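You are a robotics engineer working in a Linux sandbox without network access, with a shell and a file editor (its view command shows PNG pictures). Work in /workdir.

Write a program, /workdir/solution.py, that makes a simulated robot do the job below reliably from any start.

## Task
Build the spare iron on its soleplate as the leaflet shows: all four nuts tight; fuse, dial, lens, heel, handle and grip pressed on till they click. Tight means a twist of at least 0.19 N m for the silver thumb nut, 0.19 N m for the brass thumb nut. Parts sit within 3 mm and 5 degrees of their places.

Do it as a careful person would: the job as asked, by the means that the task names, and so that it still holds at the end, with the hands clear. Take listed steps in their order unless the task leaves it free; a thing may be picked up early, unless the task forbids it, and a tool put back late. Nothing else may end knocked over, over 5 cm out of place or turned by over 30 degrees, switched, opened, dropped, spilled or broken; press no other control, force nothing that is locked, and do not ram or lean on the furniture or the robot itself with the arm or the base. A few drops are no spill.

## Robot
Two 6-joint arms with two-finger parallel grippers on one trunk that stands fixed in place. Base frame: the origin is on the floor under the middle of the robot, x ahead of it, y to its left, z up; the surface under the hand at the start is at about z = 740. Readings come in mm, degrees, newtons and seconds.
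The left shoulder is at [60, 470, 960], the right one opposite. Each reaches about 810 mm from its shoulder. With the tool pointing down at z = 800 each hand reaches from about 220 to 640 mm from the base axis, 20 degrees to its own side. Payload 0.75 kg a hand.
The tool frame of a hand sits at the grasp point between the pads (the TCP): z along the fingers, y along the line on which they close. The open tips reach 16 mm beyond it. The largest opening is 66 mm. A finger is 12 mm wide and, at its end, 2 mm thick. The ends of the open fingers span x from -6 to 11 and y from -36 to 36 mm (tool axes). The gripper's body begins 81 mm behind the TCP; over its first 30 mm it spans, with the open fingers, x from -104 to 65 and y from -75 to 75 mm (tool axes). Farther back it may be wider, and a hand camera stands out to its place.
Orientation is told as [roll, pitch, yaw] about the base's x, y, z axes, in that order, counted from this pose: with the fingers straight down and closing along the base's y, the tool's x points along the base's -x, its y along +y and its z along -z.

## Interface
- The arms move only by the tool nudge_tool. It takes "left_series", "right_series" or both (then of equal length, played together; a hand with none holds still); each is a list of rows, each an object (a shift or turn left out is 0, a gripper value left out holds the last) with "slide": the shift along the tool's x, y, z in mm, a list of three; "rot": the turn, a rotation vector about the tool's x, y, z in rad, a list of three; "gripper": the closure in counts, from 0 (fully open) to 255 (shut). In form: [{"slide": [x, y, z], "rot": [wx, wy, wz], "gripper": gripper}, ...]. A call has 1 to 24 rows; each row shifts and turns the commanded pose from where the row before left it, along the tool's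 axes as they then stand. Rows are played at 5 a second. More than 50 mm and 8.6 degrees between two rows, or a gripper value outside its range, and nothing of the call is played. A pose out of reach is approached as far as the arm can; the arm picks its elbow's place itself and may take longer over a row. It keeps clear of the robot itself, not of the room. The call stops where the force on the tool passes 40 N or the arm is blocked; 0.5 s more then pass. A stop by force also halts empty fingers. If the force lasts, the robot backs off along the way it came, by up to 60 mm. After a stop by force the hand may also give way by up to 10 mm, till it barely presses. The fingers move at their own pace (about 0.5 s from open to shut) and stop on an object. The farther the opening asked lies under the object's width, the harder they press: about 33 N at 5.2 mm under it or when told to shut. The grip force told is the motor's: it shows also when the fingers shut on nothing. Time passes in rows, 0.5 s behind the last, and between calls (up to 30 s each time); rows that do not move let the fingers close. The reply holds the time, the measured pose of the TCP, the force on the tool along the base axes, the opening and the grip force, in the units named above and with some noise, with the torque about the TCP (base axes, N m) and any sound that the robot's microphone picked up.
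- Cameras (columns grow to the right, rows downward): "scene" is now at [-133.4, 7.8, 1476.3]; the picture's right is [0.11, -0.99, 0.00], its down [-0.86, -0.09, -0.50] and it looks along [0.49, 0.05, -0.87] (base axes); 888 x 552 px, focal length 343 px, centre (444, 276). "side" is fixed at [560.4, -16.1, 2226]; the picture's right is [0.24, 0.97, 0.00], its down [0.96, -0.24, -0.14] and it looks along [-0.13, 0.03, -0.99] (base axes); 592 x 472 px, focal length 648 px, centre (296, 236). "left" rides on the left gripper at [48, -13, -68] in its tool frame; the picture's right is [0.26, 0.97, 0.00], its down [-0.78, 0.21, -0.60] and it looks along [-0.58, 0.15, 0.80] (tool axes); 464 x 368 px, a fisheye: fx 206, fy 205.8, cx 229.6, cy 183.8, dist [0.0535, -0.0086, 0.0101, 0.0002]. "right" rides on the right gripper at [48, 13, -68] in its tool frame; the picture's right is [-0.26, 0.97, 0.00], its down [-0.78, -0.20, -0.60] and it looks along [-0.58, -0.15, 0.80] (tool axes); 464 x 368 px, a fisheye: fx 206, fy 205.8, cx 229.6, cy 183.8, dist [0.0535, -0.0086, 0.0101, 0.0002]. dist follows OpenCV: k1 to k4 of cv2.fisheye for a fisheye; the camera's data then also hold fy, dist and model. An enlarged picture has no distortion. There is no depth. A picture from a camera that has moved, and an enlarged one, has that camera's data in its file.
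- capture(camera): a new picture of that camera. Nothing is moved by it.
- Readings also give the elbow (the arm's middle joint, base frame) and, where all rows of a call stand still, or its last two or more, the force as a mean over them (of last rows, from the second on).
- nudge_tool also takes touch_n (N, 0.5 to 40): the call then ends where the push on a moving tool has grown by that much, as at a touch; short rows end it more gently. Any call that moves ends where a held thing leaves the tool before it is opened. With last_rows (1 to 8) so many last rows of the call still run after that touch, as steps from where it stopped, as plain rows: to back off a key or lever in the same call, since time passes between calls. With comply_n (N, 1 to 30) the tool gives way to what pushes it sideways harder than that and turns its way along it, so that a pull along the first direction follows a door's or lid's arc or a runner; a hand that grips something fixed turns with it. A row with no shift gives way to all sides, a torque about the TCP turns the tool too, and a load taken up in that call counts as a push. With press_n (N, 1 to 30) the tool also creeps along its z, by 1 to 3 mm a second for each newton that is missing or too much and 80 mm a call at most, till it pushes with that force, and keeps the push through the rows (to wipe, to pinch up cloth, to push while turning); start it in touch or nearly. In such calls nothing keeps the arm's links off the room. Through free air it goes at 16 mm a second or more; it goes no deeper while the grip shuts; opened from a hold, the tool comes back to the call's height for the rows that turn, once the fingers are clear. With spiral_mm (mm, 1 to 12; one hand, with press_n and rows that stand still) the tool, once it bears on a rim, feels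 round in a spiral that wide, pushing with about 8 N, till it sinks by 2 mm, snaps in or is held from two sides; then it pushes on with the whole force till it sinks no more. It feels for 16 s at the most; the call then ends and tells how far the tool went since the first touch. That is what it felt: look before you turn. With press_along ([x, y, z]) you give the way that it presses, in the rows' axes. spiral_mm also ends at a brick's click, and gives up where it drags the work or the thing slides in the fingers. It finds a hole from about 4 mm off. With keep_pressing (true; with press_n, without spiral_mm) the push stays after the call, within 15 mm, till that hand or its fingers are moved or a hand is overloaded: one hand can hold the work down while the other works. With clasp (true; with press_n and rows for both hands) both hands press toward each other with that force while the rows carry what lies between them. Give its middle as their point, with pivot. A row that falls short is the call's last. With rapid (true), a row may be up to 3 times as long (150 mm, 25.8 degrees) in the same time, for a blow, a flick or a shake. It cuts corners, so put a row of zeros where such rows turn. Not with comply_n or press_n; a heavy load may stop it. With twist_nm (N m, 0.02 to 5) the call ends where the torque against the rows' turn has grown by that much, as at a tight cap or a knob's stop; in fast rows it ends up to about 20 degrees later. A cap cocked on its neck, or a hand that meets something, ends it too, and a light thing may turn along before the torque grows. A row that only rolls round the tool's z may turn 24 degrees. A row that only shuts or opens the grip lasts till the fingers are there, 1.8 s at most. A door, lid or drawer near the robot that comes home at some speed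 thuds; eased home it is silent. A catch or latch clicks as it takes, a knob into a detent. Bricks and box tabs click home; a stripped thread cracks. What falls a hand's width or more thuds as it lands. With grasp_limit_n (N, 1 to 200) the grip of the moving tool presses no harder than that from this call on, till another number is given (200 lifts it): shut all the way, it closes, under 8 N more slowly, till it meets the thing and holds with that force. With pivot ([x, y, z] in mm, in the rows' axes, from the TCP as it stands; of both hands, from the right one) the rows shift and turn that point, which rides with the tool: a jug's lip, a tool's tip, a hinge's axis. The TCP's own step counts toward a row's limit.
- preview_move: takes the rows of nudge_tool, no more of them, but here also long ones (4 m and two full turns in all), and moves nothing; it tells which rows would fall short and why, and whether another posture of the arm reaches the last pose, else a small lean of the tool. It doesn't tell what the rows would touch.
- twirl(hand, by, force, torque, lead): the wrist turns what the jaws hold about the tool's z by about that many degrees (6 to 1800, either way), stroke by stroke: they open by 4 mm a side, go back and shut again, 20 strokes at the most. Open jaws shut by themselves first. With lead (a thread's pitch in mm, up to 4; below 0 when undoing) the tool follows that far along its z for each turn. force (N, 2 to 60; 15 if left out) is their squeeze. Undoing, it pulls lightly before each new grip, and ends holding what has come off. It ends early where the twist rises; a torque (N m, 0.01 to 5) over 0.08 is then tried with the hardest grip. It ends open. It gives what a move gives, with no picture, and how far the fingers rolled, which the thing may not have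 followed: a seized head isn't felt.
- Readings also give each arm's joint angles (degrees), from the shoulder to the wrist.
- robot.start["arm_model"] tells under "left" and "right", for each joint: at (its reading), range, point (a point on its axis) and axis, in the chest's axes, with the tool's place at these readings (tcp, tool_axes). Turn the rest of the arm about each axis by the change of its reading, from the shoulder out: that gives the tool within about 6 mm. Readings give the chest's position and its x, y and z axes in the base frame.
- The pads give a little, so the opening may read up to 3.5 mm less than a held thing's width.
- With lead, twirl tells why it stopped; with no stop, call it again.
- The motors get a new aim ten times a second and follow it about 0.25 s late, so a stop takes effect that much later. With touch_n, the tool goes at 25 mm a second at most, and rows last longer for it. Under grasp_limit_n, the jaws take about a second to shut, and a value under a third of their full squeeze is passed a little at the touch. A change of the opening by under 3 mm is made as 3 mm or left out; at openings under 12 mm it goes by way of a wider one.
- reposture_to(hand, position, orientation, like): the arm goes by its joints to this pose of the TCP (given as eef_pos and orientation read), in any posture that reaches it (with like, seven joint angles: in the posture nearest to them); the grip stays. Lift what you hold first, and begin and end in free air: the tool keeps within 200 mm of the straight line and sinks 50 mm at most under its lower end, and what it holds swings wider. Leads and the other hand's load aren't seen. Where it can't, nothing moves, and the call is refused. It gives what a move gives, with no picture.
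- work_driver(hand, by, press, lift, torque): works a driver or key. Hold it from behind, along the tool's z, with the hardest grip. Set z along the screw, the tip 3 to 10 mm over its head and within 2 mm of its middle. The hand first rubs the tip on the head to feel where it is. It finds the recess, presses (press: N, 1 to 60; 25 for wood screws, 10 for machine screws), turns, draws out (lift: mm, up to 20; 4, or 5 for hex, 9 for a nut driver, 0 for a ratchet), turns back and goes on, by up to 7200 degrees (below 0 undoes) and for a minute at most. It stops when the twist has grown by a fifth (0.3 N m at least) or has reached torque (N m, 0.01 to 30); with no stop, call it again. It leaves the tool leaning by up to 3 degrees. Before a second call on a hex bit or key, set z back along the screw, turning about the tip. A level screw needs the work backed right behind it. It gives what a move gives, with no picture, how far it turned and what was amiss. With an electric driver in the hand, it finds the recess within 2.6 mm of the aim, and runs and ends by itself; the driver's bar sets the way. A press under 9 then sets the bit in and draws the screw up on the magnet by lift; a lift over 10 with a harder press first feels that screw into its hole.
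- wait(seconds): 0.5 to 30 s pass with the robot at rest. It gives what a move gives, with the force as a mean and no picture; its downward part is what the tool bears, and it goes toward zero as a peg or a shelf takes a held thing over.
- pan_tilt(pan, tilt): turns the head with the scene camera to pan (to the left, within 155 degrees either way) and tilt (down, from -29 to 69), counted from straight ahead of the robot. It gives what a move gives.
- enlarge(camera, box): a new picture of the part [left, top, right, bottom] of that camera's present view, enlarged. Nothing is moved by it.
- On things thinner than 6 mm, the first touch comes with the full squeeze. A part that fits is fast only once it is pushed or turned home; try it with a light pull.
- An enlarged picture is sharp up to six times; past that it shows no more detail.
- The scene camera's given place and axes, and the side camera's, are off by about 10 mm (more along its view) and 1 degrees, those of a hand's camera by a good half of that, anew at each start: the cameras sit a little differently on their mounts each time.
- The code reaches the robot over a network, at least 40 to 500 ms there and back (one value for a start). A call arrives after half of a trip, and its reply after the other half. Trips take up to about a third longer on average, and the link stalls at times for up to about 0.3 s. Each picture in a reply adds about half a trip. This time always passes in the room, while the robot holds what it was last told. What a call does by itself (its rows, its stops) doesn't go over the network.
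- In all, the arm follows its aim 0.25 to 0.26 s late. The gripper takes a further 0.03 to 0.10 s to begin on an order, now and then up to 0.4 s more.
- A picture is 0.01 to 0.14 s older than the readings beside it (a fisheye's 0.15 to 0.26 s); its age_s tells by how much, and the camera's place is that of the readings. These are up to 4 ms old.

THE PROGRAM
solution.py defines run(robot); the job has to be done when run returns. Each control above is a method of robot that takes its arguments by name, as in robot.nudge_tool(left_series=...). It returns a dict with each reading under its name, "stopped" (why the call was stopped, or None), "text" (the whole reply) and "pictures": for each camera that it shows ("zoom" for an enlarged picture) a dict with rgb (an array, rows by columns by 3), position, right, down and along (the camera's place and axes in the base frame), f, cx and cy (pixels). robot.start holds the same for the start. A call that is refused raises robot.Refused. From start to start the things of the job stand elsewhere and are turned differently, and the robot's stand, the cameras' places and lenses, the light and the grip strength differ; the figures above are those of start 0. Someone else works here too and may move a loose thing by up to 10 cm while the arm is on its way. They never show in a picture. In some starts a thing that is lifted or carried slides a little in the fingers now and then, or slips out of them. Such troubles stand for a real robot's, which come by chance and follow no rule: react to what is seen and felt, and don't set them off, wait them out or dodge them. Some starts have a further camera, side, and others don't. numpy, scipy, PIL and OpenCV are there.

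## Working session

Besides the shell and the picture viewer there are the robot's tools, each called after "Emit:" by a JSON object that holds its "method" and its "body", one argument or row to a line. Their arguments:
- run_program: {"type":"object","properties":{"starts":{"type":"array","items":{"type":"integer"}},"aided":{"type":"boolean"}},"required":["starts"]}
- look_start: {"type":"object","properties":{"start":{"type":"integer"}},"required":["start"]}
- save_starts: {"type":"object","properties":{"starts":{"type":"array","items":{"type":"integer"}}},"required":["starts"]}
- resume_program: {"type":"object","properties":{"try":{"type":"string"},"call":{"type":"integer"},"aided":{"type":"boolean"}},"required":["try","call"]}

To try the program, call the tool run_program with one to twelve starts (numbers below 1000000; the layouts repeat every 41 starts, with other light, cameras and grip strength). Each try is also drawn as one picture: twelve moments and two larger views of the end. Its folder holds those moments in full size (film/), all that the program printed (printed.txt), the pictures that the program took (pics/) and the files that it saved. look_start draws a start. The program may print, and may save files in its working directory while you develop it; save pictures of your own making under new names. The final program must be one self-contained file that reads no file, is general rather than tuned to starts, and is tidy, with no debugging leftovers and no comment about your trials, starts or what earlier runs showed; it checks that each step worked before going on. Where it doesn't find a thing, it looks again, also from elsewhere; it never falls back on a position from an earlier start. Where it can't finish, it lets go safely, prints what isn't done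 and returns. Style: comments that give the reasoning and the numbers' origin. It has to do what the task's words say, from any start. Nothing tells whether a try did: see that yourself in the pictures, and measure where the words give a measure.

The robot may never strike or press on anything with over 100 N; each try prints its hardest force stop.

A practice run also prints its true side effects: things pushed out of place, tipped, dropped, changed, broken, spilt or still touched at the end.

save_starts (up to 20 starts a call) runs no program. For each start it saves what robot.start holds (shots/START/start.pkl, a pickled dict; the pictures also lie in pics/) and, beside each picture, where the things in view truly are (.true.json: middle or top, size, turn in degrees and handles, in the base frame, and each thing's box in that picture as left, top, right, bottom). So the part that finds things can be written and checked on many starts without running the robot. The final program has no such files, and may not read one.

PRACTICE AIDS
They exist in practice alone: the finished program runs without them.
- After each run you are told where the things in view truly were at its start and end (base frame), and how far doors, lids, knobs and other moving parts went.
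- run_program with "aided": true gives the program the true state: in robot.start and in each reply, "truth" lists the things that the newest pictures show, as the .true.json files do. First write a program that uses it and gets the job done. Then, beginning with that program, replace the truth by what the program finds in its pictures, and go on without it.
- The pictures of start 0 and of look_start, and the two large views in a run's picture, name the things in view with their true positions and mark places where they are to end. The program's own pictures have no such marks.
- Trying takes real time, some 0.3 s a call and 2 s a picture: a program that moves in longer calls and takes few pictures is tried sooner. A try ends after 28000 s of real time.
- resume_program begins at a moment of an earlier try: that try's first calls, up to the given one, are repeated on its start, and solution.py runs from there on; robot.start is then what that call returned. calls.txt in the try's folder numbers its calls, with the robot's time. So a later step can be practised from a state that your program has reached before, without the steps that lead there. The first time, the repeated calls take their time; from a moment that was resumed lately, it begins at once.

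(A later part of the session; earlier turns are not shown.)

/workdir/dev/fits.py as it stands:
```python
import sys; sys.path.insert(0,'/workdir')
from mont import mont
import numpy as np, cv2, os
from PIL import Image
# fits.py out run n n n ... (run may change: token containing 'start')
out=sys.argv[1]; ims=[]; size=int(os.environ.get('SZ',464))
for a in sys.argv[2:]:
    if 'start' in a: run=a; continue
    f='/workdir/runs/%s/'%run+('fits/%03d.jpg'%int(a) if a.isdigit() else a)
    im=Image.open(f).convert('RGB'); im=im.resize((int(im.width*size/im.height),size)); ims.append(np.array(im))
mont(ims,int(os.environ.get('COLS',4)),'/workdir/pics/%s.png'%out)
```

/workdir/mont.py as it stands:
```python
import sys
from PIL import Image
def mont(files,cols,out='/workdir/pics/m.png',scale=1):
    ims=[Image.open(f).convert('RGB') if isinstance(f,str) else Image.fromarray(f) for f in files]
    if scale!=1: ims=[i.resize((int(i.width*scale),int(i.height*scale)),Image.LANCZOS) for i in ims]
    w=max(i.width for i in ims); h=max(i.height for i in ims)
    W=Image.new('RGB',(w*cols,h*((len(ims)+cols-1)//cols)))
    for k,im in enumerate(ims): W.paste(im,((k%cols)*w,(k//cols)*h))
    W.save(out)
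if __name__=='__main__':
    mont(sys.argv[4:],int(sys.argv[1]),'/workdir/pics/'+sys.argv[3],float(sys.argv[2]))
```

```bash
cd /workdir; for s in 5 33; do echo "== $s"; awk '/STEP grip/{p=1} p' runs/026_start$s/notes.txt | grep -v -E " neighbour | draw | hoist0 | push " | cut -c1-150 | head -42; done
```

```text
== 5
#755 t1066 r STEP grip 
#755 t1066 r route grip 0.1 0 17 False
#760 t1078 l sight  0.7 418 [-1.1 -0.4 -0.2] [-0.1  0.   0.2] 1.0
#760 t1078 l examine grip [89] sup 0.87 n534 step [1.4 0.  1.7] [ 1.4  0.2 -0.1]
#774 t1096 l grasp grip -2.1 [-0.2 -1.  -2.1] 55.4 [ -6.1  14.1 140.  -20.6  26.3 -75.7]
#775 t1097 l width grip 33.3 33.4
#776 t1099 l hoist  0.0 [-0.6 -0.3 -0.1] 262.9 268.8 None
#777 t1099 l hold grip [90] sup 0.83 n293 step [-1.1 -0.4  0.7] [ 0.9 -1.5  0.7]
#777 t1099 l lookout grip 23.2 97.0 [ 60. -70.   0.]
#781 t1105 l sight  0.6 211 [ 1.3 -1.7 -0.1] [-0.  -0.  -0.1] 1.2
#781 t1105 l guide grip [91] sup 0.52 n183 step [ 0.7 -0.2 -0.1] [-0.   0.  -0.1]
#785 t1110 l sight  0.7 220 [-1.3  0.4  0.2] [0.  0.1 0.1] 1.0
#785 t1110 l hold grip [92] sup 0.79 n591 step [ 0.4  0.3 -0.2] [-0.8  0.4 -0.3]
#785 t1110 l guide grip [93] sup 0.00 n0 step [0. 0. 0.] [0. 0. 0.]
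#819 t1149 l entry grip 4.0 5.2 [-0.1 -0.4  4. ] 0.0
#822 t1156 l stirred in grip 4.1
#826 t1158 l sight  0.6 242 [-0.4 -0.2  0. ] [ 0.  -0.   0.1] 0.2
#826 t1158 l hold grip [94] sup 0.78 n590 step [-0.2  0.1  0.1] [ 0.  -1.1 -0.1]
#826 t1158 l guide grip [95] sup 0.34 n82 step [0.5 0.9 0. ] [-0.  -0.   0.8]
#849 t1185 l entry grip 4.1 5.2 [-0.5 -1.   4.1] 0.0
#852 t1191 l stirred in grip 4.4
#856 t1194 l sight  0.6 236 [0.  0.4 0.2] [-0. -0.  0.] 0.2
#856 t1194 l hold grip [96] sup 0.78 n587 step [0.  0.  0.2] [-0.5 -2.8  0. ]
#856 t1194 l guide grip [97] sup 0.19 n2 step [-0.  0.  0.] [ 0.  0. -0.]
#878 t1220 l entry grip 4.2 5.2 [ 0.1 -1.4  4.2] 0.0
#881 t1226 l stirred in grip 4.6
#882 t1228 l TROUBLE grip the grip does not go on
#883 t1229 l hoist  0.0 [-0.6  0.5  2.1] 568.5 581.6 None
#889 t1243 l sight  0.8 410 [ 1.   0.7 -0. ] [ 0.   0.  -0.1] 0.6
#889 t1243 l hold grip [98] sup 0.82 n586 step [ 0.   0.2 -0.3] [-0.  -0.3 -0.1]
#912 t0 - survey  [] [] [-0. -0.] [-0.1  0.1]
#912 t0 - route grip 0.3 0 16 False
#916 t1278 l sight  0.7 397 [-0.4 -0.2 -0.5] [-0.1  0.1 -0.1] 0.4
#916 t1278 l examine grip [99] sup 0.79 n493 step [0.4 1.2 0.6] [ 0.1 -0.9 -0.3]
#927 t1292 l grasp grip 0.5 [ 0.8 -0.5  0.5] 55.4 [ -62.5   48.1   74.7   10.3   62.8 -136. ]
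#928 t1294 l width grip 33.3 33.4
#929 t1296 l hoist  0.0 [-1.5 -1.4 -2.8] 515.1 496.1 None
#930 t1296 l hold grip [100] sup 0.81 n285 step [0.1 0.1 1.6] [-1.3 -0.5  0.2]
#930 t1296 l lookout grip 6.2 75.2 [-60.  50.   0.]
#935 t1305 l sight  0.6 85 [-0.4  0.8  0.1] [0. 0. 0.] 0.2
#935 t1305 l guide grip [101] sup 0.54 n222 step [ 1.5 -1.   0.2] [0. 0. 1.]
#939 t1310 l sight  0.6 210 [-0.2 -1.2 -0.1] [-0.1  0.  -0. ] 0.7
== 33
#635 t812 r STEP grip 
#635 t812 r route grip 0.9 0 23 False
#640 t823 l sight  0.7 458 [ 0.1 -0.7  0.1] [ 0. -0. -0.] 0.1
#640 t823 l examine grip [80] sup 0.84 n525 step [ 0.  -0.7 -0.4] [-3.   0.3 -0.2]
#647 t831 l grasp grip -1.1 [ 0.1  0.6 -1.1] 55.4 [  0.4  27.3 124.7 -48.7  46.5 -45.4]
#648 t832 l width grip 33.3 33.4
#649 t834 l hoist  0.0 [-0.2 -0.  -0.5] 332.2 330.7 None
#650 t834 l hold grip [81] sup 0.76 n291 step [-3.1  0.2  0.2] [ 1.1 -1.6  1. ]
#650 t834 l lookout grip 25.7 64.9 [ 60. -70.   0.]
#654 t840 l sight  0.6 115 [0.2 0.9 0.3] [ 0.  -0.1  0.1] 0.3
#654 t840 l guide grip [82] sup 0.45 n126 step [ 0.6 -0.2  0. ] [ 0.   0.  -0.2]
#660 t847 l sight  0.6 193 [-0.2 -0.4  0.4] [ 0. -0. -0.] 0.2
#660 t847 l hold grip [83] sup 0.73 n546 step [-0.9 -0.3  0. ] [ 2.7 -0.8  0.2]
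#660 t847 l guide grip [84] sup 0.17 n13 step [-0.   0.1 -0. ] [0. 0. 0.]
#686 t873 l entry grip 3.3 5.2 [-3.8 -3.3  3.3] 0.0
#688 t875 l seat grip 3.7 0.0 [-2.2 -2.6  3.7]
#701 t886 l sight  0.6 294 [-0.2 -0.4  0.5] [ 0. -0.  0.] 0.4
#701 t886 l examine grip [85] sup 0.80 n544 step [2.9 0.8 1.2] [ 0.1 -2.1 -0.8]
#701 t886 l check grip 2.9 4.7 2.8 False
#707 t901 l sight  0.5 271 [0.2 2.  0.1] [ 0.2  0.  -0.1] 1.3
#726 t920 l sight  0.6 288 [0.1 0.1 0.3] [-0.  -0.  -0.1] 0.3
#726 t920 l examine grip [86] sup 0.76 n526 step [ 0.  -1.3  0.1] [-1.1  1.  -0.5]
#726 t920 l check grip 4.2 4.8 2.4 False
#731 t932 l sight  0.6 364 [ 0.2 -1.4  0.3] [-0.1 -0.1  0.2] 1.4
#731 t932 l examine grip [87] sup 0.80 n455 step [-0.3  0.2 -0.1] [-0.8 -1.   0.3]
#731 t932 l check grip 4.0 4.7 2.9 False
#735 t937 l sight  0.6 311 [-0.2 -0.8  0.3] [-0.  -0.  -0.1] 0.2
#735 t937 l examine grip [88] sup 0.76 n465 step [-0.6  0.6  0.5] [ 0.4  0.3 -0.1]
#735 t937 l check grip 3.7 5.3 2.6 False
#739 t945 l sight  0.6 275 [-0.   1.8  0.1] [ 0.1  0.  -0. ] 0.9
#757 t962 l sight  0.6 217 [ 0.5 -0.4  0.2] [-0. -0. -0.] 0.4
#757 t962 l examine grip [89] sup 0.77 n521 step [ 0.4 -0.8 -0.6] [-0.6  0.4 -0.6]
#757 t962 l check grip 4.3 4.7 3.1 False
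#762 t974 l sight  0.6 362 [ 0.2 -1.1  0.3] [-0.1 -0.1  0.2] 1.1
#762 t974 l examine grip [90] sup 0.80 n467 step [-0.1  0.1  0.3] [-0.  -0.8  0.3]
#762 t974 l check grip 4.2 4.9 3.3 False
#766 t979 l sight  0.6 312 [-0.3 -0.3  0.3] [ 0.  -0.  -0.1] 0.2
#766 t979 l examine grip [91] sup 0.76 n461 step [-0.4  0.4  0.4] [ 0.3  0.5 -0. ]
#766 t979 l check grip 4.0 5.3 2.9 False
#766 t979 l route grip 1.0 0 25 False
#770 t985 l sight  0.6 328 [0.3 0.3 0.3] [ 0.1 -0.   0. ] 0.2
#770 t985 l examine grip [92] sup 0.78 n529 step [-0.5  0.7  0.5] [-1.  -0.1 -0.4]
```

```bash
cd /workdir; export OMP_NUM_THREADS=1; SZ=340 COLS=4 python3 dev/fits.py x4 026_start5 89 91 92 96 026_start33 80 82 83 85 86 87 88 92 2>&1 | tail -1; awk '/STEP grip/{p=1} p' runs/026_start19/notes.txt | grep -v -E " neighbour | draw | hoist0 " | cut -c1-150
```

```text
#931 t1022 r STEP grip 
#931 t1022 r route grip 0.7 0 23 False
#936 t1032 l sight  0.8 443 [-0.3  0.1 -0.3] [-0.1  0.   0.1] 0.1
#936 t1032 l examine grip [111] sup 0.89 n523 step [ 0.3 -0.8 -0.2] [ 1.1 -0.1 -0. ]
#947 t1042 l grasp grip -0.5 [-0.6  0.5 -0.5] 55.4 [-10.4  22.4 137.1 -65.2  38.2 -36.9]
#948 t1044 l width grip 33.2 33.4
#949 t1045 l hoist  0.0 [-2.   0.5 -0.3] 276.0 301.6 None
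#950 t1045 l hold grip [112] sup 0.84 n300 step [ 0.4 -0.3  0. ] [0.9 1.  0.3]
#950 t1045 l lookout grip 25.7 47.5 [ 60. -70.   0.]
#954 t1050 l sight  0.7 189 [ 1.1 -0.3  0.9] [-0.  -0.1  0.1] 0.7
#954 t1050 l hold grip [113] sup 0.81 n588 step [-1.6 -0.3 -0.6] [ 0.4 -1.3  0.2]
#954 t1050 l guide grip [114] sup 0.00 n0 step [0. 0. 0.] [0. 0. 0.]
#960 t1055 l entry grip 2.5 5.2 [ 1.4 -0.1  2.5] 0.0
#962 t1057 l seat grip 2.5 0.0 [1.4 0.  2.5]
#963 t1058 l push  12 [-0.  -1.   2.5] [-10.1 -12.2   3.2] None False
#964 t1059 l push  20 [-0.5 -1.3  2.4] [13.3 12.3 13.5] None False
#965 t1059 l push  28 [-0.6 -1.1  2.2] [ 8.9  6.9 14.7] None False
#966 t1060 l push  36 [-1.  -1.4  2. ] [21.1 21.3 21.1] None False
#967 t1061 l push  44 [-1.2 -2.   2.4] [10.   8.2 21.1] None False
#969 t1063 l push  52 [-0.6 -1.2  2.4] [3.2 4.  0.7] stopped in row 1 (left hand): the force on the tool passed its limit at 40 N (the readings are fr
#975 t1067 l sight  0.7 306 [ 0.4 -0.2  0. ] [ 0.1 -0.  -0. ] 0.6
#975 t1067 l examine grip [115] sup 0.83 n532 step [0.7 1.2 2.1] [-0.2  1.  -0.6]
#975 t1067 l check grip 0.2 4.3 1.3 False
#979 t1070 l sight  0.7 255 [0.  0.3 0.6] [ 0.1 -0.   0. ] 0.3
#989 t1080 l push  12 [-0.3  0.7  1. ] [9.2 9.5 9.5] None False
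#990 t1080 l push  20 [-0.7  0.3  1. ] [11.3  9.4 12. ] None False
#991 t1081 l push  28 [-1.9 -0.9  1.1] [14.3 13.9 15. ] None False
#992 t1082 l push  36 [-2.6 -1.9  1.1] [10.2  9.1 17.9] None False
#993 t1083 l push  44 [-3.  -2.4  0.6] [16.9 16.7 23.4] None True
#998 t1086 l sight  0.6 372 [-0.1  0.   0. ] [ 0.1 -0.   0. ] 0.2
#998 t1086 l examine grip [116] sup 0.84 n529 step [-0.3 -0.3 -0.1] [-1.3  0.4  0.7]
#998 t1086 l check grip 0.3 4.2 1.8 True
```

View /workdir/pics/x4.png

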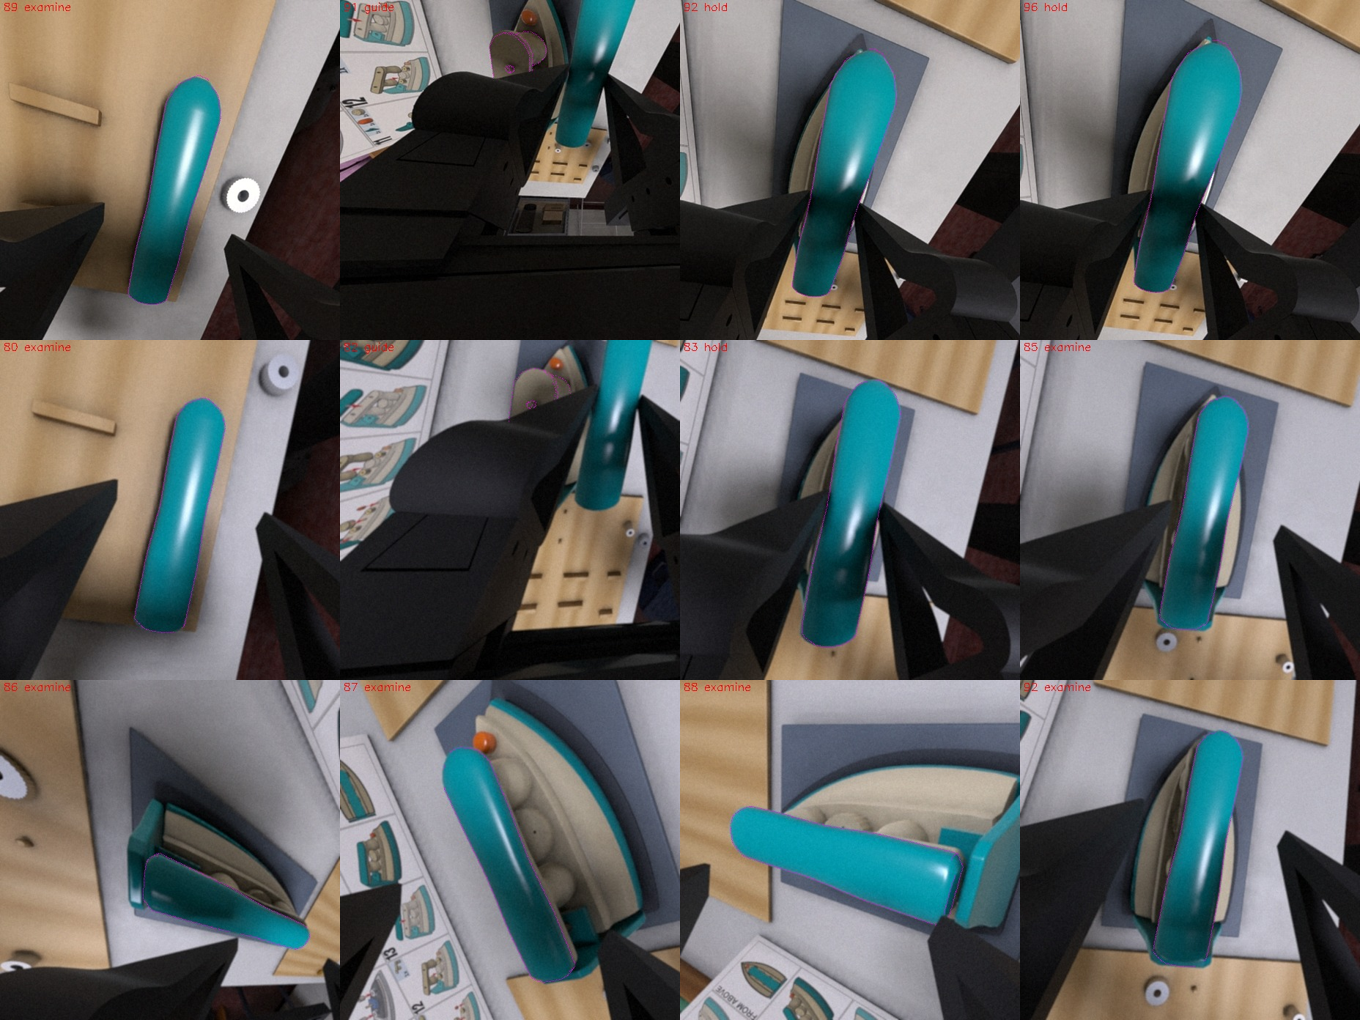

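```bash
cd /workdir; cat dev/trace.py; python3 dev/trace.py 026_start5 790 822 | cut -c1-150
```

```text
exec(open('/workdir/dev/dv.py').read())
run,a,b=sys.argv[1],int(sys.argv[2]),int(sys.argv[3])
D=np.loadtxt('/workdir/runs/%s/play.txt'%run); d=D[(D[:,0]>=a)&(D[:,0]<=b)]; p0=None
B=np.array([[0,-1,0],[1,0,0],[0,0,1]])
for r in d:
    aim,q,mv=r[3:9],r[9:15],r[15:21]
    p=B@apply(forward(q),TIP); c=B@apply(forward(aim-Arm.lag(q,mv)),TIP); p0=c if p0 is None else p0
    print(int(r[0]),int(r[2]),'at',(p-p0).round(1),'cmd',(c-p0).round(1),'mv',mv.round(1),'F',(B@r[22:25]).round(0),'load %.0f w %.1f'%(r[21],r[-1]))
790 1 at [-0.4 -0.7 -1.3] cmd [0. 0. 0.] mv [-1.  -1.   0.6  0.6 -1.  -1. ] F [-1. -1. -6.] load 0 w 33.3
791 1 at [ 0.2  1.2 -2.9] cmd [ 0.  -0.  -3.9] mv [ 0.1 -0.1  1.   0.3 -1.  -1. ] F [4. 7. 4.] load 0 w 33.3
792 1 at [ 0.4  0.1 -2.7] cmd [-0.  -0.  -5.3] mv [ 0.  1. -1. -1.  1.  1.] F [-10. -11.   2.] load 0 w 33.3
793 1 at [ 1.4  1.1 -3.1] cmd [-0.  -0.  -6.8] mv [-0.3  1.   1.   1.  -1.  -0.8] F [-2. -1. 10.] load 0 w 33.3
794 1 at [ 1.3  1.  -3.1] cmd [ -2.2  -1.9 -10.7] mv [-0.3  1.   1.   1.   1.   0.2] F [13. 15. 14.] load 0 w 33.3
795 1 at [ 0.2 -0.2 -2.7] cmd [ -0.8  -1.9 -10.8] mv [-1.   1.  -1.   1.   1.  -0.7] F [-12. -11.   3.] load 0 w 33.3
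796 1 at [ 0.2 -0.1 -2.8] cmd [ -1.7  -0.6 -10.7] mv [ 1.   1.  -1.   0.4  1.   1. ] F [-13. -15.   4.] load 0 w 33.3
797 1 at [ 0.2  0.1 -2.9] cmd [ -3.3  -1.1 -10.8] mv [ 1.  1.  1.  1. -1.  1.] F [10. 10. 16.] load 0 w 33.3
798 1 at [ 0.1  0.1 -2.9] cmd [ -3.3  -2.7 -10.7] mv [-0.4  0.6  1.   1.  -1.   1. ] F [12. 13. 13.] load 0 w 33.3
799 1 at [ 0.1 -0.1 -2.9] cmd [ -1.8  -3.2 -10.7] mv [-1.  1.  1.  1.  1. -1.] F [-1. -1.  8.] load 0 w 33.3
800 1 at [-0.2 -0.5 -2.8] cmd [  0.6  -1.9 -10.7] mv [-1.  1. -1.  1.  1. -1.] F [-14. -14.   4.] load 0 w 33.3
801 1 at [ 1.1  0.9 -3. ] cmd [ -0.   -0.1 -10.9] mv [ 0.6  1.  -1.  -1.  -0.3  1. ] F [-13. -14.   5.] load 0 w 33.3
802 1 at [ 1.7  1.4 -5. ] cmd [ -1.7   0.8 -11.1] mv [ 1.  1.  1. -1. -1.  1.] F [-0. -2.  9.] load 0 w 33.3
803 1 at [ 2.3  2.4 -4.9] cmd [ 0.5  2.7 -7.3] mv [ 1.  -1.   1.  -0.6 -1.   1. ] F [12. 12.  2.] load 0 w 33.3
804 1 at [ 2.5  2.6 -5.1] cmd [ 0.5  2.7 -8.8] mv [ 1.   0.1  1.   1.  -1.   1. ] F [10. 10.  8.] load 0 w 33.3
805 1 at [ 1.5  2.1 -5. ] cmd [ -1.7   0.8 -12.8] mv [1. 1. 1. 1. 1. 1.] F [ 3. -0.  8.] load 0 w 33.3
806 1 at [ 1.5  2.1 -5.1] cmd [ -0.8  -1.9 -12.8] mv [-1.  1.  1.  1. -1. -1.] F [11. 13. 14.] load 0 w 33.3
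807 1 at [ 1.4  2.  -5.1] cmd [ -1.8  -0.6 -12.8] mv [-0.3  1.   1.   1.   1.   0.2] F [ 8.  8. 12.] load 0 w 33.3
808 1 at [ 0.6  1.2 -5.2] cmd [ -3.3  -1.1 -12.8] mv [1.  1.  1.  1.  0.6 1. ] F [16. 15. 13.] load 0 w 33.1
809 1 at [ 0.6  1.2 -5.1] cmd [ -3.4  -2.8 -12.9] mv [-0.7  1.   1.   1.   0.4  1. ] F [ 9. 10. 11.] load 0 w 33.1
810 1 at [ 0.5  1.  -5.1] cmd [ -1.8  -3.3 -12.8] mv [-1.   1.   1.   1.   1.  -0.8] F [16. 18. 14.] load 0 w 33.1
811 1 at [ 0.3  0.7 -4.9] cmd [  0.6  -1.9 -12.8] mv [-1.  1. -1.  1.  1. -1.] F [-13. -13.   4.] load 0 w 33.3
812 1 at [ 0.4  0.8 -5. ] cmd [ -0.   -0.1 -12.8] mv [-0.3  1.  -1.  -0.4  1.   1. ] F [-13. -14.   5.] load 0 w 33.3
813 1 at [ 0.4  0.8 -5. ] cmd [ -1.7   0.8 -13. ] mv [ 1.  1. -1. -1.  1.  1.] F [-12. -14.   5.] load 0 w 33.3
814 1 at [ 0.4  0.8 -5.3] cmd [ -3.6   0.5 -13. ] mv [ 1.   1.   1.   0.3 -1.   1. ] F [10.  9. 16.] load 0 w 33.3
815 1 at [ 0.3  0.7 -5.1] cmd [ -4.8  -1.  -13. ] mv [ 1.   1.   1.   1.  -1.   0.6] F [13. 12. 15.] load 0 w 33.3
816 1 at [ 0.1  0.3 -5. ] cmd [ -4.9  -2.9 -12.7] mv [ 0.4  1.   1.   1.   1.  -1. ] F [17. 18. 12.] load 0 w 33.1
817 1 at [-0.1 -0.4 -4.8] cmd [ -3.6  -4.4 -12.5] mv [-1.  1.  1.  1.  1. -1.] F [5. 5. 8.] load 0 w 33.1
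818 1 at [-0.4 -0.7 -4.9] cmd [ -1.7  -4.7 -12.4] mv [-1.   1.   0.7  1.   1.  -1. ] F [-0. -1.  2.] load 0 w 33.3
819 1 at [-0.1 -0.5 -5.1] cmd [ -0.1  -3.7 -12.6] mv [-1.  1. -1.  1.  1. -1.] F [-6. -6.  5.] load 0 w 33.3
820 18 at [ 0.6  1.1 -5. ] cmd [ -1.4  -1.3 -11.4] mv [-1.  1. -1.  1. -1. -1.] F [-14. -15.   2.] load 0 w 33.3
821 1 at [ 0.8  1.4 -5. ] cmd [-0.  -0.  -7.3] mv [-1. -1.  1.  1. -1. -1.] F [14. 16.  2.] load 0 w 33.3
822 1 at [ 1.   1.8 -5.3] cmd [-0.  -0.  -8.8] mv [-0.5  0.8  1.  -0.5 -1.  -0. ] F [ 8. 10. 12.] load 0 w 33.3
```

```bash
cd /workdir; grep -l -E "spiral|press_n" dev/*.py runs/*/*.py runs/*/printed.txt 2>/dev/null | head; ls runs/026_start5
```

```text
dev/e4.py
runs/009_start0/solution.py
runs/009_start12/solution.py
calls.txt
film
film.png
fits
notes.txt
pics
play.txt
printed.txt
solution.py
spy.txt
```

```bash
cd /workdir; cat dev/e4.py | head -60; cat runs/009_start0/printed.txt | cut -c1-300 | head -40; cat dev/common.py
```

```text
def run(robot):
    import os
    print({k:v for k,v in os.environ.items() if 'THREAD' in k})
    b=Bot(robot); h='left'
    for k in b.cmd: b.cmd[k][:3,:3]=R0
    b.go('right',mk([230,-520,1050]))
    np.set_printoptions(suppress=True,precision=2,linewidth=200)
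    def show(tag):
        r=b.r; q=ik(pose(r,h),h); qc=ik(b.cmd[h],h)
        print('%-9s t%.1f'%(tag,r['clock']),np.degrees(q).round(0),np.degrees(qc-q),np.array(r[h+'_eef_pos'])-b.cmd[h][:3,3],r[h+'_force'],r['stopped'])
    def sync(T):
        e=Rot.from_matrix(T[:3,:3]@R0).as_euler('xyz',degrees=True)
        b.rec('sync',robot.reposture_to(hand=h,position=T[:3,3].tolist(),orientation=e.tolist())); b.cmd[h]=T.copy(); show('sync')
    def wait(s): b.rec('wait',robot.wait(seconds=s)); show('wait')
    T=mk([450,80,900],-45,25); sync(T); print(b.r['text'][:300]); wait(1); wait(5)
    q=ik(T,h)
    for s in (1,-1,1,-1):
        q=q+s*np.radians([4,-4,4,5,5,5]); b.go(h,fk(q,h),step=10); show('move%+d'%s); wait(.5); wait(1); wait(4)
    for P,az,lean in (([350,400,900],0,0),([600,300,860],-20,35),([260,200,860],-60,-15)):
        T=mk(P,az,lean); b.go(h,T); q=ik(T,h)
        for s in (1,-1):
            q=q+s*np.radians([3,-3,3,3,3,3]); b.go(h,fk(q,h),step=10,hold=2); show('move%+d'%s)
    b.go(h,mk([330,50,830],-55,0),grip=255,hold=2); show('above'); b.cap(h,'free')
    for z in (790,770,755,740,725,710,695,680,710,740,770,800):
        b.go(h,mk([330,50,z],-55,0),step=5,hold=3); show('z%d'%z)
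        if z in (770,680): b.cap(h,'z%d'%z)
    T=b.cmd[h].copy(); T[2,3]=700
    r=b.rec('touch',robot.nudge_tool(left_series=rows(b.cmd[h],T,10),touch_n=6)); b.cmd[h]=pose(r,h); show('touch'); print(r['text'][:300])
    T=b.cmd[h].copy(); T[2,3]+=50; b.go(h,T,step=10,hold=3); show('up50')
    sync(mk([330,50,800],-55,20)); b.go(h,mk([330,50,770],-55,20),step=5); show('near')
    r=b.rec('press',robot.nudge_tool(left_series=[{}]*20,press_n=24,press_along=(b.cmd[h][:3,:3].T@[0,0,-1]).tolist())); b.cmd[h]=pose(r,h); show('press'); print(r['text'][:400]); wait(1)
    T=b.cmd[h].copy(); T[2,3]+=50; b.go(h,T,step=10,hold=3); show('up50')
    sync(mk([330,50,900],-55,0))
    b.save()
{'OPENBLAS_NUM_THREADS': '1', 'OMP_NUM_THREADS': '1'}
sync      t4.2 [-45.  28.  86.   0.  42.  -0.] [ 0.11 -0.36  0.17 -0.04 -0.61  0.32] [-1.7  0.3 -3.3] [1.8, -1.6, 3.7] None
clock: 4.2
left_eef_pos: [448.3, 80.3, 896.7]
left_orientation: [-0.1, -24.2, -44.8]
left_force: [1.8, -1.6, 3.7]
left_torque: [0.13, 0.22, 0.01]
left_width: 65.9
left_finger_force: 0.1
left_joint angles: [45.1, 27.8, 0.0, 85.5, 0.0, 42.6, 0.2]
left_elbow: [195.8, 332.9, 1197.0]
right_eef_pos: [230.
wait      t5.8 [-45.  28.  86.   0.  42.  -0.] [ 0.06 -0.52  0.21 -0.04 -0.6   0.08] [-1.3  0.6 -4.5] [-0.2, -0.1, 3.9] None
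wait      t11.3 [-45.  28.  86.   0.  42.  -0.] [ 0.03 -0.56  0.02 -0.02 -0.46  0.05] [-1.6  1.2 -5.9] [-0.4, -0.2, 2.7] None
move+1    t13.3 [-41.  26.  90.   5.  47.   5.] [ 0.25 -2.3  -0.08  0.09  0.25  0.39] [ -3.28  -0.51 -20.99] [8.0, -8.0, -2.2] None
wait      t14.3 [-41.  26.  90.   5.  47.   5.] [ 0.23 -2.28 -0.08  0.13  0.13  0.24] [ -3.48  -0.21 -20.89] [9.4, -8.6, -2.6] None
wait      t15.9 [-41.  26.  90.   5.  47.   5.] [ 0.23 -2.18 -0.26  0.08  0.21  0.37] [ -3.88   0.29 -20.99] [7.3, -6.7, -2.2] None
wait      t20.4 [-41.  25.  90.   5.  47.   5.] [ 0.23 -2.13 -0.32 -0.05  0.22  0.46] [ -3.78   0.69 -20.79] [5.9, -4.9, -2.9] None
move-1    t22.4 [-45.  28.  86.   0.  42.  -0.] [ 0.03 -0.28 -0.64 -0.49 -0.58  0.21] [-3.3  4.5 -7.5] [-7.0, 7.3, 1.3] None
wait      t23.4 [-45.  28.  86.   0.  42.  -0.] [ 0.02 -0.39 -0.42 -0.34 -0.59  0.09] [-2.8  3.6 -7.2] [-7.0, 7.9, 0.8] None
wait      t25.0 [-45.  28.  86.   0.  42.  -0.] [ 0.04 -0.4  -0.39 -0.35 -0.51  0.11] [-2.6  3.2 -7. ] [-6.3, 6.6, 0.3] None
wait      t29.5 [-45.  28.  86.   0.  42.  -0.] [ 0.05 -0.46 -0.22 -0.36 -0.52  0.13] [-2.1  2.6 -6.5] [-4.2, 4.7, 1.1] None
move+1    t31.5 [-41.  26.  90.   5.  47.   5.] [ 0.19 -2.39  0.09  0.   -0.    0.27] [ -2.78   0.09 -21.09] [5.8, -5.0, -2.1] None
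wait      t32.5 [-41.  26.  90.   5.  47.   5.] [ 0.11 -2.34  0.04  0.07 -0.1   0.04] [ -2.78   0.89 -20.99] [4.5, -4.5, -3.5] None
wait      t34.0 [-41.  26.  90.   5.  47.   5.] [ 0.1  -2.3   0.04  0.08 -0.13  0.03] [ -2.78   0.99 -20.69] [4.7, -3.9, -3.5] None
wait      t38.6 [-41.  26.  90.   5.  47.   5.] [ 0.09 -2.21  0.05  0.05 -0.24  0.12] [ -2.78   1.29 -19.89] [3.7, -4.3, -2.5] None
move-1    t40.5 [-45.  28.  87.   0.  42.  -0.] [ 0.02 -0.27 -0.81 -0.43 -0.32  0.07] [-3.4  4.5 -8.1] [-7.7, 8.1, 0.7] None
wait      t41.6 [-45.  28.  86.   0.  42.  -0.] [ 0.04 -0.34 -0.67 -0.44 -0.39  0.09] [-3.2  4.1 -8. ] [-6.4, 7.9, 1.6] None
wait      t43.1 [-45.  28.  86.   0.  42.  -0.] [ 0.06 -0.33 -0.62 -0.45 -0.35  0.11] [-3.   3.7 -7.5] [-5.6, 7.0, 0.9] None
wait      t47.7 [-45.  28.  86.   0.  42.   0.] [ 0.05 -0.34 -0.59 -0.3  -0.17 -0.01] [-2.7  3.  -7.2] [-4.0, 3.1, 2.2] None
move+1    t51.8 [-11.  -4. 128.   3.  60. -11.] [-0.02 -1.72  0.25  0.16  0.19 -0.01] [ 0.34 -0.5  -7.18] [8.9, -1.8, -2.6] None
move-1    t53.5 [-13.  -3. 126.   0.  57. -13.] [-0.21 -0.11 -0.86 -0.22  0.   -0.4 ] [-5.   3.  -4.3] [-7.2, 1.9, 0.1] None
move+1    t57.3 [-14.  29.  97.  -2.  24.  10.] [ 0.16 -2.31 -0.34  0.02  0.48  0.14] [ -5.14  -0.25 -23.11] [8.4, -1.3, -4.8] None
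move-1    t59.1 [-17.  30.  94.  -5.  22.   7.] [-0.12 -0.4  -0.66 -0.38 -0.54  0.05] [-5.4  3.2 -9.1] [-7.0, 2.3, 2.5] None
move+1    t63.2 [-51.  16. 112.   5.  72.   8.] [-0.01 -1.96  0.24  0.05  0.23  0.11] [ -0.68   0.64 -10.2 ] [5.5, -6.2, -3.9] None
move-1    t64.9 [-54.  17. 110.   2.  69.   5.] [-0.22 -0.33 -0.74 -0.34 -0.01 -0.25] [-1.2  5.8 -4.3] [-4.1, 6.8, 1.5] None
above     t66.9 [-57.  38.  80.   0.  64.  -2.] [-0.05 -0.42 -0.97 -0.17  0.08 -0.18] [-2.6  5.9 -8.1] [-5.3, 8.2, 1.8] None
z790      t69.7 [-57.  42.  80.   0.  59.  -2.] [-0.   -0.5   0.26 -0.2  -0.47  0.  ] [-0.3  1.6 -3.2] [1.3, -1.4, 4.0] None
z770      t71.7 [-57.  44.  80.   0.  57.  -2.] [-0.02 -0.5   0.17 -0.21 -0.28  0.  ] [-0.2  1.7 -3.6] [2.0, -2.8, 3.1] None
z755      t73.5 [-57.  45.  80.   0.  55.  -2.] [-0.02 -0.17  0.1  -0.22 -0.53 -0.  ] [-0.3  2.  -1.1] [0.1, 0.3, 10.8] None
import os,pickle,time
np.set_printoptions(suppress=True,precision=2,linewidth=200)
START=int(os.getcwd().split('start')[-1]) if 'start' in os.getcwd() else -1
LOG=[]
def keep(tag,v,**k):
    ok,buf=cv2.imencode('.png',v.rgb)
    LOG.append(dict(tag=tag,png=buf,T=v.T.copy(),f=v.f,centre=v.centre,dist=v.dist,gains=v.gains,q=getattr(v,'q',None),**k))
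def save():
    pickle.dump(LOG,open('log.pkl','wb'))
class Spy:
    def __init__(s,robot):
        s.r=robot; s.start=robot.start; s.Refused=robot.Refused; s.f=open('spy.txt','w'); s.n=0; s.truth={}; s.note(robot.start)
    def note(s,r):
        t=r.get('truth')
        if t:
            for x in (t if isinstance(t,list) else t.get('things',[])): s.truth[(x['name'],tuple(x['centre']))]=x
    def __getattr__(s,name):
        def call(**k):
            r=getattr(s.r,name)(**k); s.n+=1; s.note(r)
            s.f.write('#%d %s %s\n'%(s.n,name,{a:(len(b) if a.endswith('series') else b) for a,b in k.items()}))
            if name not in('capture','enlarge'): s.f.write('   '+' | '.join(l for l in r['text'].splitlines() if not l.startswith(('chest','head pan')) and not any(w in l for w in('_elbow','_orientation','_eef_pos')))[:900]+'\n')
            s.f.flush(); return r
        return call
```

```bash
cd /workdir; export OMP_NUM_THREADS=1; for s in 7 11 30; do echo "== $s"; awk '/STEP heel/{p=1} /STEP lens/{p=0} p' runs/026_start$s/notes.txt | grep -v -E " neighbour | draw | hoist0 | push | sight | survey " | cut -c1-150 | head -32; done
```

```text
== 7
#409 t450 l STEP heel 
#409 t450 l route heel 
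#414 t459 r examine heel [50] sup 0.84 n401 step [ 0.8  0.3 -1.4] [0.2 0.4 0.8]
#414 t459 r route heel 
#414 t459 r shove heel [296.8 249.   15.2] [271.4 223.1  18.2] [ 1.  -0.1  0. ] 66
#422 t474 r shoved heel [-0.9 -2.8 -4.5]
#424 t477 r TROUBLE heel no hand can get at the heel
#433 t0 - route heel 
#437 t497 r examine heel [51] sup 0.76 n432 step [-0.3  0.1 -1. ] [ 0.  -0.8  0. ]
#437 t497 r route heel 
#437 t497 r shove heel [319.3 256.5  15.7] [303.5 230.4  25.3] [1.  0.1 0. ] 6
#445 t514 r shoved heel [ 0.6 -1.9 -3.6]
#447 t517 r TROUBLE heel no hand can get at the heel
#456 t0 - route heel 
#460 t536 r examine heel [52] sup 0.70 n430 step [ 0.6  0.9 -1.3] [-2.3 -1.4 -0.7]
#460 t536 r route heel 
#460 t536 r shove heel [354.7 268.9  16.3] [318.2 266.5  46.1] [ 1. -0.  0.] 80
#471 t555 r shoved heel [ 0.5 -2.2 -3.9]
#473 t558 r TROUBLE heel no hand can get at the heel
#481 t0 - route heel 
#485 t575 r examine heel [53] sup 0.75 n479 step [ 0.5  1.1 -0.8] [ 0.3 -0.9 -0.8]
#485 t575 r route heel 
#485 t575 r shove heel [383.8 281.7  16. ] [399.9 307.6  76. ] [-0. -1.  0.] 26
#492 t590 r shoved heel [ 1.9 -1.1 -4.5]
#494 t592 r TROUBLE heel no hand can get at the heel
#502 t0 - route heel 
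#506 t611 r examine heel [54] sup 0.68 n433 step [-1.   1.  -1.2] [-0.7 -0.2 -0.6]
#506 t611 r route heel 
#506 t611 r shove heel [382.4 281.5  15.5] [398.5 307.7  76. ] [-0. -1.  0.] 26
#514 t626 r shoved heel [ 0.7 -0.3 -4.2]
#516 t629 r TROUBLE heel no hand can get at the heel
#524 t0 - route heel 
== 11
#536 t625 r STEP heel 
#536 t625 r route heel 
#540 t630 r examine heel [63] sup 0.71 n373 step [ 1.7 -1.2 -1.5] [-0.2 -1.7 -1.3]
#540 t630 r route heel 
#540 t630 r TROUBLE heel no hand can get at the heel
#548 t0 - route heel 
#552 t650 r examine heel [64] sup 0.69 n379 step [ 1.2 -1.8 -0.9] [-1.2 -0.2 -0.6]
#552 t650 r route heel 
#552 t650 r shove heel [301.3 274.1  16. ] [334.6 253.5  17.4] [-0.8 -0.6  0. ] 108
#560 t666 r shoved heel [ 0.1 -1.3 -4.5]
#562 t669 r TROUBLE heel no hand can get at the heel
#570 t0 - route heel 
#574 t684 r examine heel [65] sup 0.77 n433 step [ 0.6 -1.1 -1.1] [ 2.3 -0.9 -0.4]
#574 t684 r route heel 
#574 t684 r TROUBLE heel no hand can get at the heel
#582 t0 - route heel 
#586 t704 r examine heel [66] sup 0.76 n428 step [ 0.3 -0.7 -1. ] [ 5.  -0.1  0.4]
#586 t704 r route heel 
#586 t704 r TROUBLE heel no hand can get at the heel
#594 t0 - route heel 
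#598 t723 r examine heel [67] sup 0.77 n433 step [ 0.7 -1.1 -0.8] [ 2.7 -0.8 -0.1]
#598 t723 r route heel 
#598 t723 r TROUBLE heel no hand can get at the heel
#606 t0 - route heel 
#610 t742 r examine heel [68] sup 0.76 n431 step [ 0.7 -0.9 -0.7] [ 3.1 -0.6 -0.1]
#610 t742 r route heel 
#610 t742 r TROUBLE heel no hand can get at the heel
#618 t0 - route heel 
#622 t761 r examine heel [69] sup 0.76 n433 step [ 0.6 -1.  -0.5] [ 2.3 -1.  -0.3]
#622 t761 r route heel 
#622 t761 r TROUBLE heel no hand can get at the heel
#630 t0 - route heel 
== 30
#507 t622 l STEP heel 
#507 t622 l route heel 7.3 1 44 [ -56.6 -165.     9.2]
#512 t633 r examine heel [60] sup 0.69 n455 step [ 0.5  1.3 -1.6] [-1.   0.4  0.6]
#519 t642 r grasp heel -1.4 [0.  0.3 0.9] 28.6 [18.  48.6 54.6 -0.6 81.2 17.8]
#520 t643 r width heel 5.9 6.6
#525 t648 r hoist  0.0 [ 0.5 -1.3 -1. ] 555.7 539.5 None
#526 t648 r hold heel [61] sup 0.66 n226 step [-0.1  0.9 -0.1] [0.3 0.3 0.2]
#530 t655 r hold heel [62] sup 0.67 n452 step [ 0.1 -0.1 -0.1] [ 0.  -0.3  0. ]
#536 t663 r route heel 2.3 0 49 False
#543 t677 l examine heel [63] sup 0.68 n455 step [ 0.3 -0.2 -0.4] [-0.2  0.2 -0.2]
#555 t690 l grasp heel 9.4 [22.8 -9.4 22.2] 28.6 [-72.1  59.2  58.5  36.  108.  116.9]
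#555 t690 l TROUBLE heel something is in the way of the fingers at the heel
#570 t0 - route heel 3.8 0 49 False
#575 t711 l examine heel [64] sup 0.68 n459 step [-0.8  0.1 -0.8] [-0.  0. -0.]
#587 t724 l grasp heel 10.6 [22.9 -9.5 23.4] 28.6 [-72.2  59.   58.9  36.1 107.9 116.6]
#587 t724 l TROUBLE heel something is in the way of the fingers at the heel
#602 t0 - route heel 5.3 0 49 False
#607 t746 l examine heel [65] sup 0.69 n458 step [0.1 0.2 0. ] [-0.  -0.   0.1]
#619 t759 l grasp heel 10.1 [23.1 -9.5 22.9] 28.6 [-72.2  59.2  58.6  36.1 108.  117.1]
#619 t759 l TROUBLE heel something is in the way of the fingers at the heel
#634 t0 - route heel 6.8 0 49 False
#639 t782 l examine heel [66] sup 0.68 n456 step [-0.2 -0.4 -0.1] [ 0. -0.  0.]
#651 t794 l grasp heel 10.3 [23.3 -9.6 23.1] 28.6 [-72.2  59.3  58.4  36.  108.1 117.1]
#651 t794 l TROUBLE heel something is in the way of the fingers at the heel
#666 t0 - route heel 8.3 0 49 False
#671 t816 l examine heel [67] sup 0.62 n458 step [1.2 0.1 0.2] [-0.1 -0.5 -0.1]
#683 t829 l grasp heel 9.1 [22.5 -9.8 22.1] 28.6 [-72.1  59.1  58.8  35.8 107.8 117. ]
#683 t829 l TROUBLE heel something is in the way of the fingers at the heel
#698 t0 - route heel 9.8 0 49 False
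#703 t852 l examine heel [68] sup 0.69 n459 step [-1.  -0.1  0. ] [ 0.1  0.5 -0. ]
#715 t865 l grasp heel 10.1 [23.  -9.5 22.9] 28.6 [-72.2  59.2  58.5  36.  108.1 117.1]
#715 t865 l TROUBLE heel something is in the way of the fingers at the heel
```

```bash
cd /workdir; export OMP_NUM_THREADS=1; SZ=340 COLS=4 python3 dev/fits.py x5 026_start7 50 51 52 53 026_start11 63 64 65 026_start30 60 61 63 64 69 2>&1 | tail -1; python3 dev/trace.py 026_start30 544 556 | cut -c1-150;  awk '/STEP heel/{p=1} /STEP lens/{p=0} p' runs/026_start30/notes.txt | grep -v -E " neighbour | draw | hoist0 | push | sight | survey " | cut -c1-150 | tail -n +33
```

```text
545 5 at [-0.5 -0.6  3.6] cmd [0. 0. 0.] mv [ 1.  1. -1. -1. -1. -1.] F [-8. -2. -0.] load 0 w 29.0
547 1 at [ 0.8 -0.9  2.8] cmd [-0.  0. -3.] mv [-1.  1. -1.  1.  1. -1.] F [ 3.  2. -1.] load 0 w 29.0
549 1 at [ 1.3 -1.1  2.1] cmd [-0.  0. -3.] mv [-1.  1. -1.  1.  1. -1.] F [ 6.  1. -1.] load 0 w 29.0
551 1 at [ 2.3 -0.8  2.1] cmd [-0.  0. -3.] mv [-1.  1. -1.  1.  1. -1.] F [ 4.  2. -1.] load 0 w 29.0
553 1 at [ 2.8 -0.7  1.6] cmd [-0.  0. -3.] mv [-0.7  1.  -0.5  1.   1.  -1. ] F [ 5.  1. -1.] load 0 w 29.0
555 1 at [ 3.1 -0.8  1.4] cmd [-0.   0.  -2.5] mv [-0.6  1.   1.   1.   1.  -1. ] F [ 5.  2. -0.] load 0 w 29.0
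#730 t0 - route heel 11.0 1 42 [ -56.8 -166.2    9.2]
#735 t887 r examine heel [69] sup 0.69 n453 step [ 0.5 -0.   0.8] [ 0.1 -0.3  0.1]
#741 t895 r grasp heel -2.4 [-0.6 -0.1  1.1] 28.6 [ 54.5  55.9  69.8  79.8  43.6 -12.3]
#742 t896 r width heel 5.9 6.6
#743 t898 r hoist  0.0 [ 0.3  0.8 -5. ] 525.9 642.6 None
#744 t898 r hold heel [70] sup 0.62 n216 step [0.8 0.5 0.2] [ 0.1 -0.2  0.2]
#748 t900 r hold heel [71] sup 0.61 n429 step [-0.  -0.1  0. ] [-0.   0.1  0.1]
#754 t908 r route heel 3.3 0 43 False
#761 t926 l examine heel [72] sup 0.76 n487 step [-0.9 -0.9 -0.1] [-0.2  0.1 -0.4]
#768 t934 l grasp heel 0.1 [-0.5  0.1 -0.9] 28.6 [-67.3  62.7  55.7  27.9 112.1 126.6]
#769 t935 l width heel 5.9 6.6
#770 t937 l hoist  0.0 [ 0.7 -0.7 -1.1] 557.9 423.5 None
#771 t937 l hold heel [73] sup 0.73 n245 step [0.1 0.7 0.4] [0.4 0.5 0.1]
#775 t942 l hold heel [74] sup 0.69 n492 step [ 0.1 -0.1 -0.2] [ 0.3 -0.2  0.2]
#783 t948 l hold heel [75] sup 0.72 n492 step [0.2 0.2 0.3] [ 0.  -0.1 -0.3]
#783 t948 l guide heel [76] sup 0.63 n373 step [ 0.2 -0.1 -0.1] [-0. -0. -0.]
#789 t955 l entry heel 4.0 9.0 [-0.7 -0.3  4. ] 0.0
#792 t957 l seat heel 0.8 0.0 [0.1 0.7 0.8]
#799 t964 l examine heel [77] sup 0.67 n512 step [ 0.1 -0.9 -0.1] [-0.1 -0.8 -0.8]
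#799 t964 l check heel 0.5 0.7 1.4 False
#818 t983 l examine heel [78] sup 0.72 n471 step [-0.9 -0.7 -0.8] [-0.5  0.9 -0.7]
#818 t983 l check heel 1.0 -0.1 1.7 True
```

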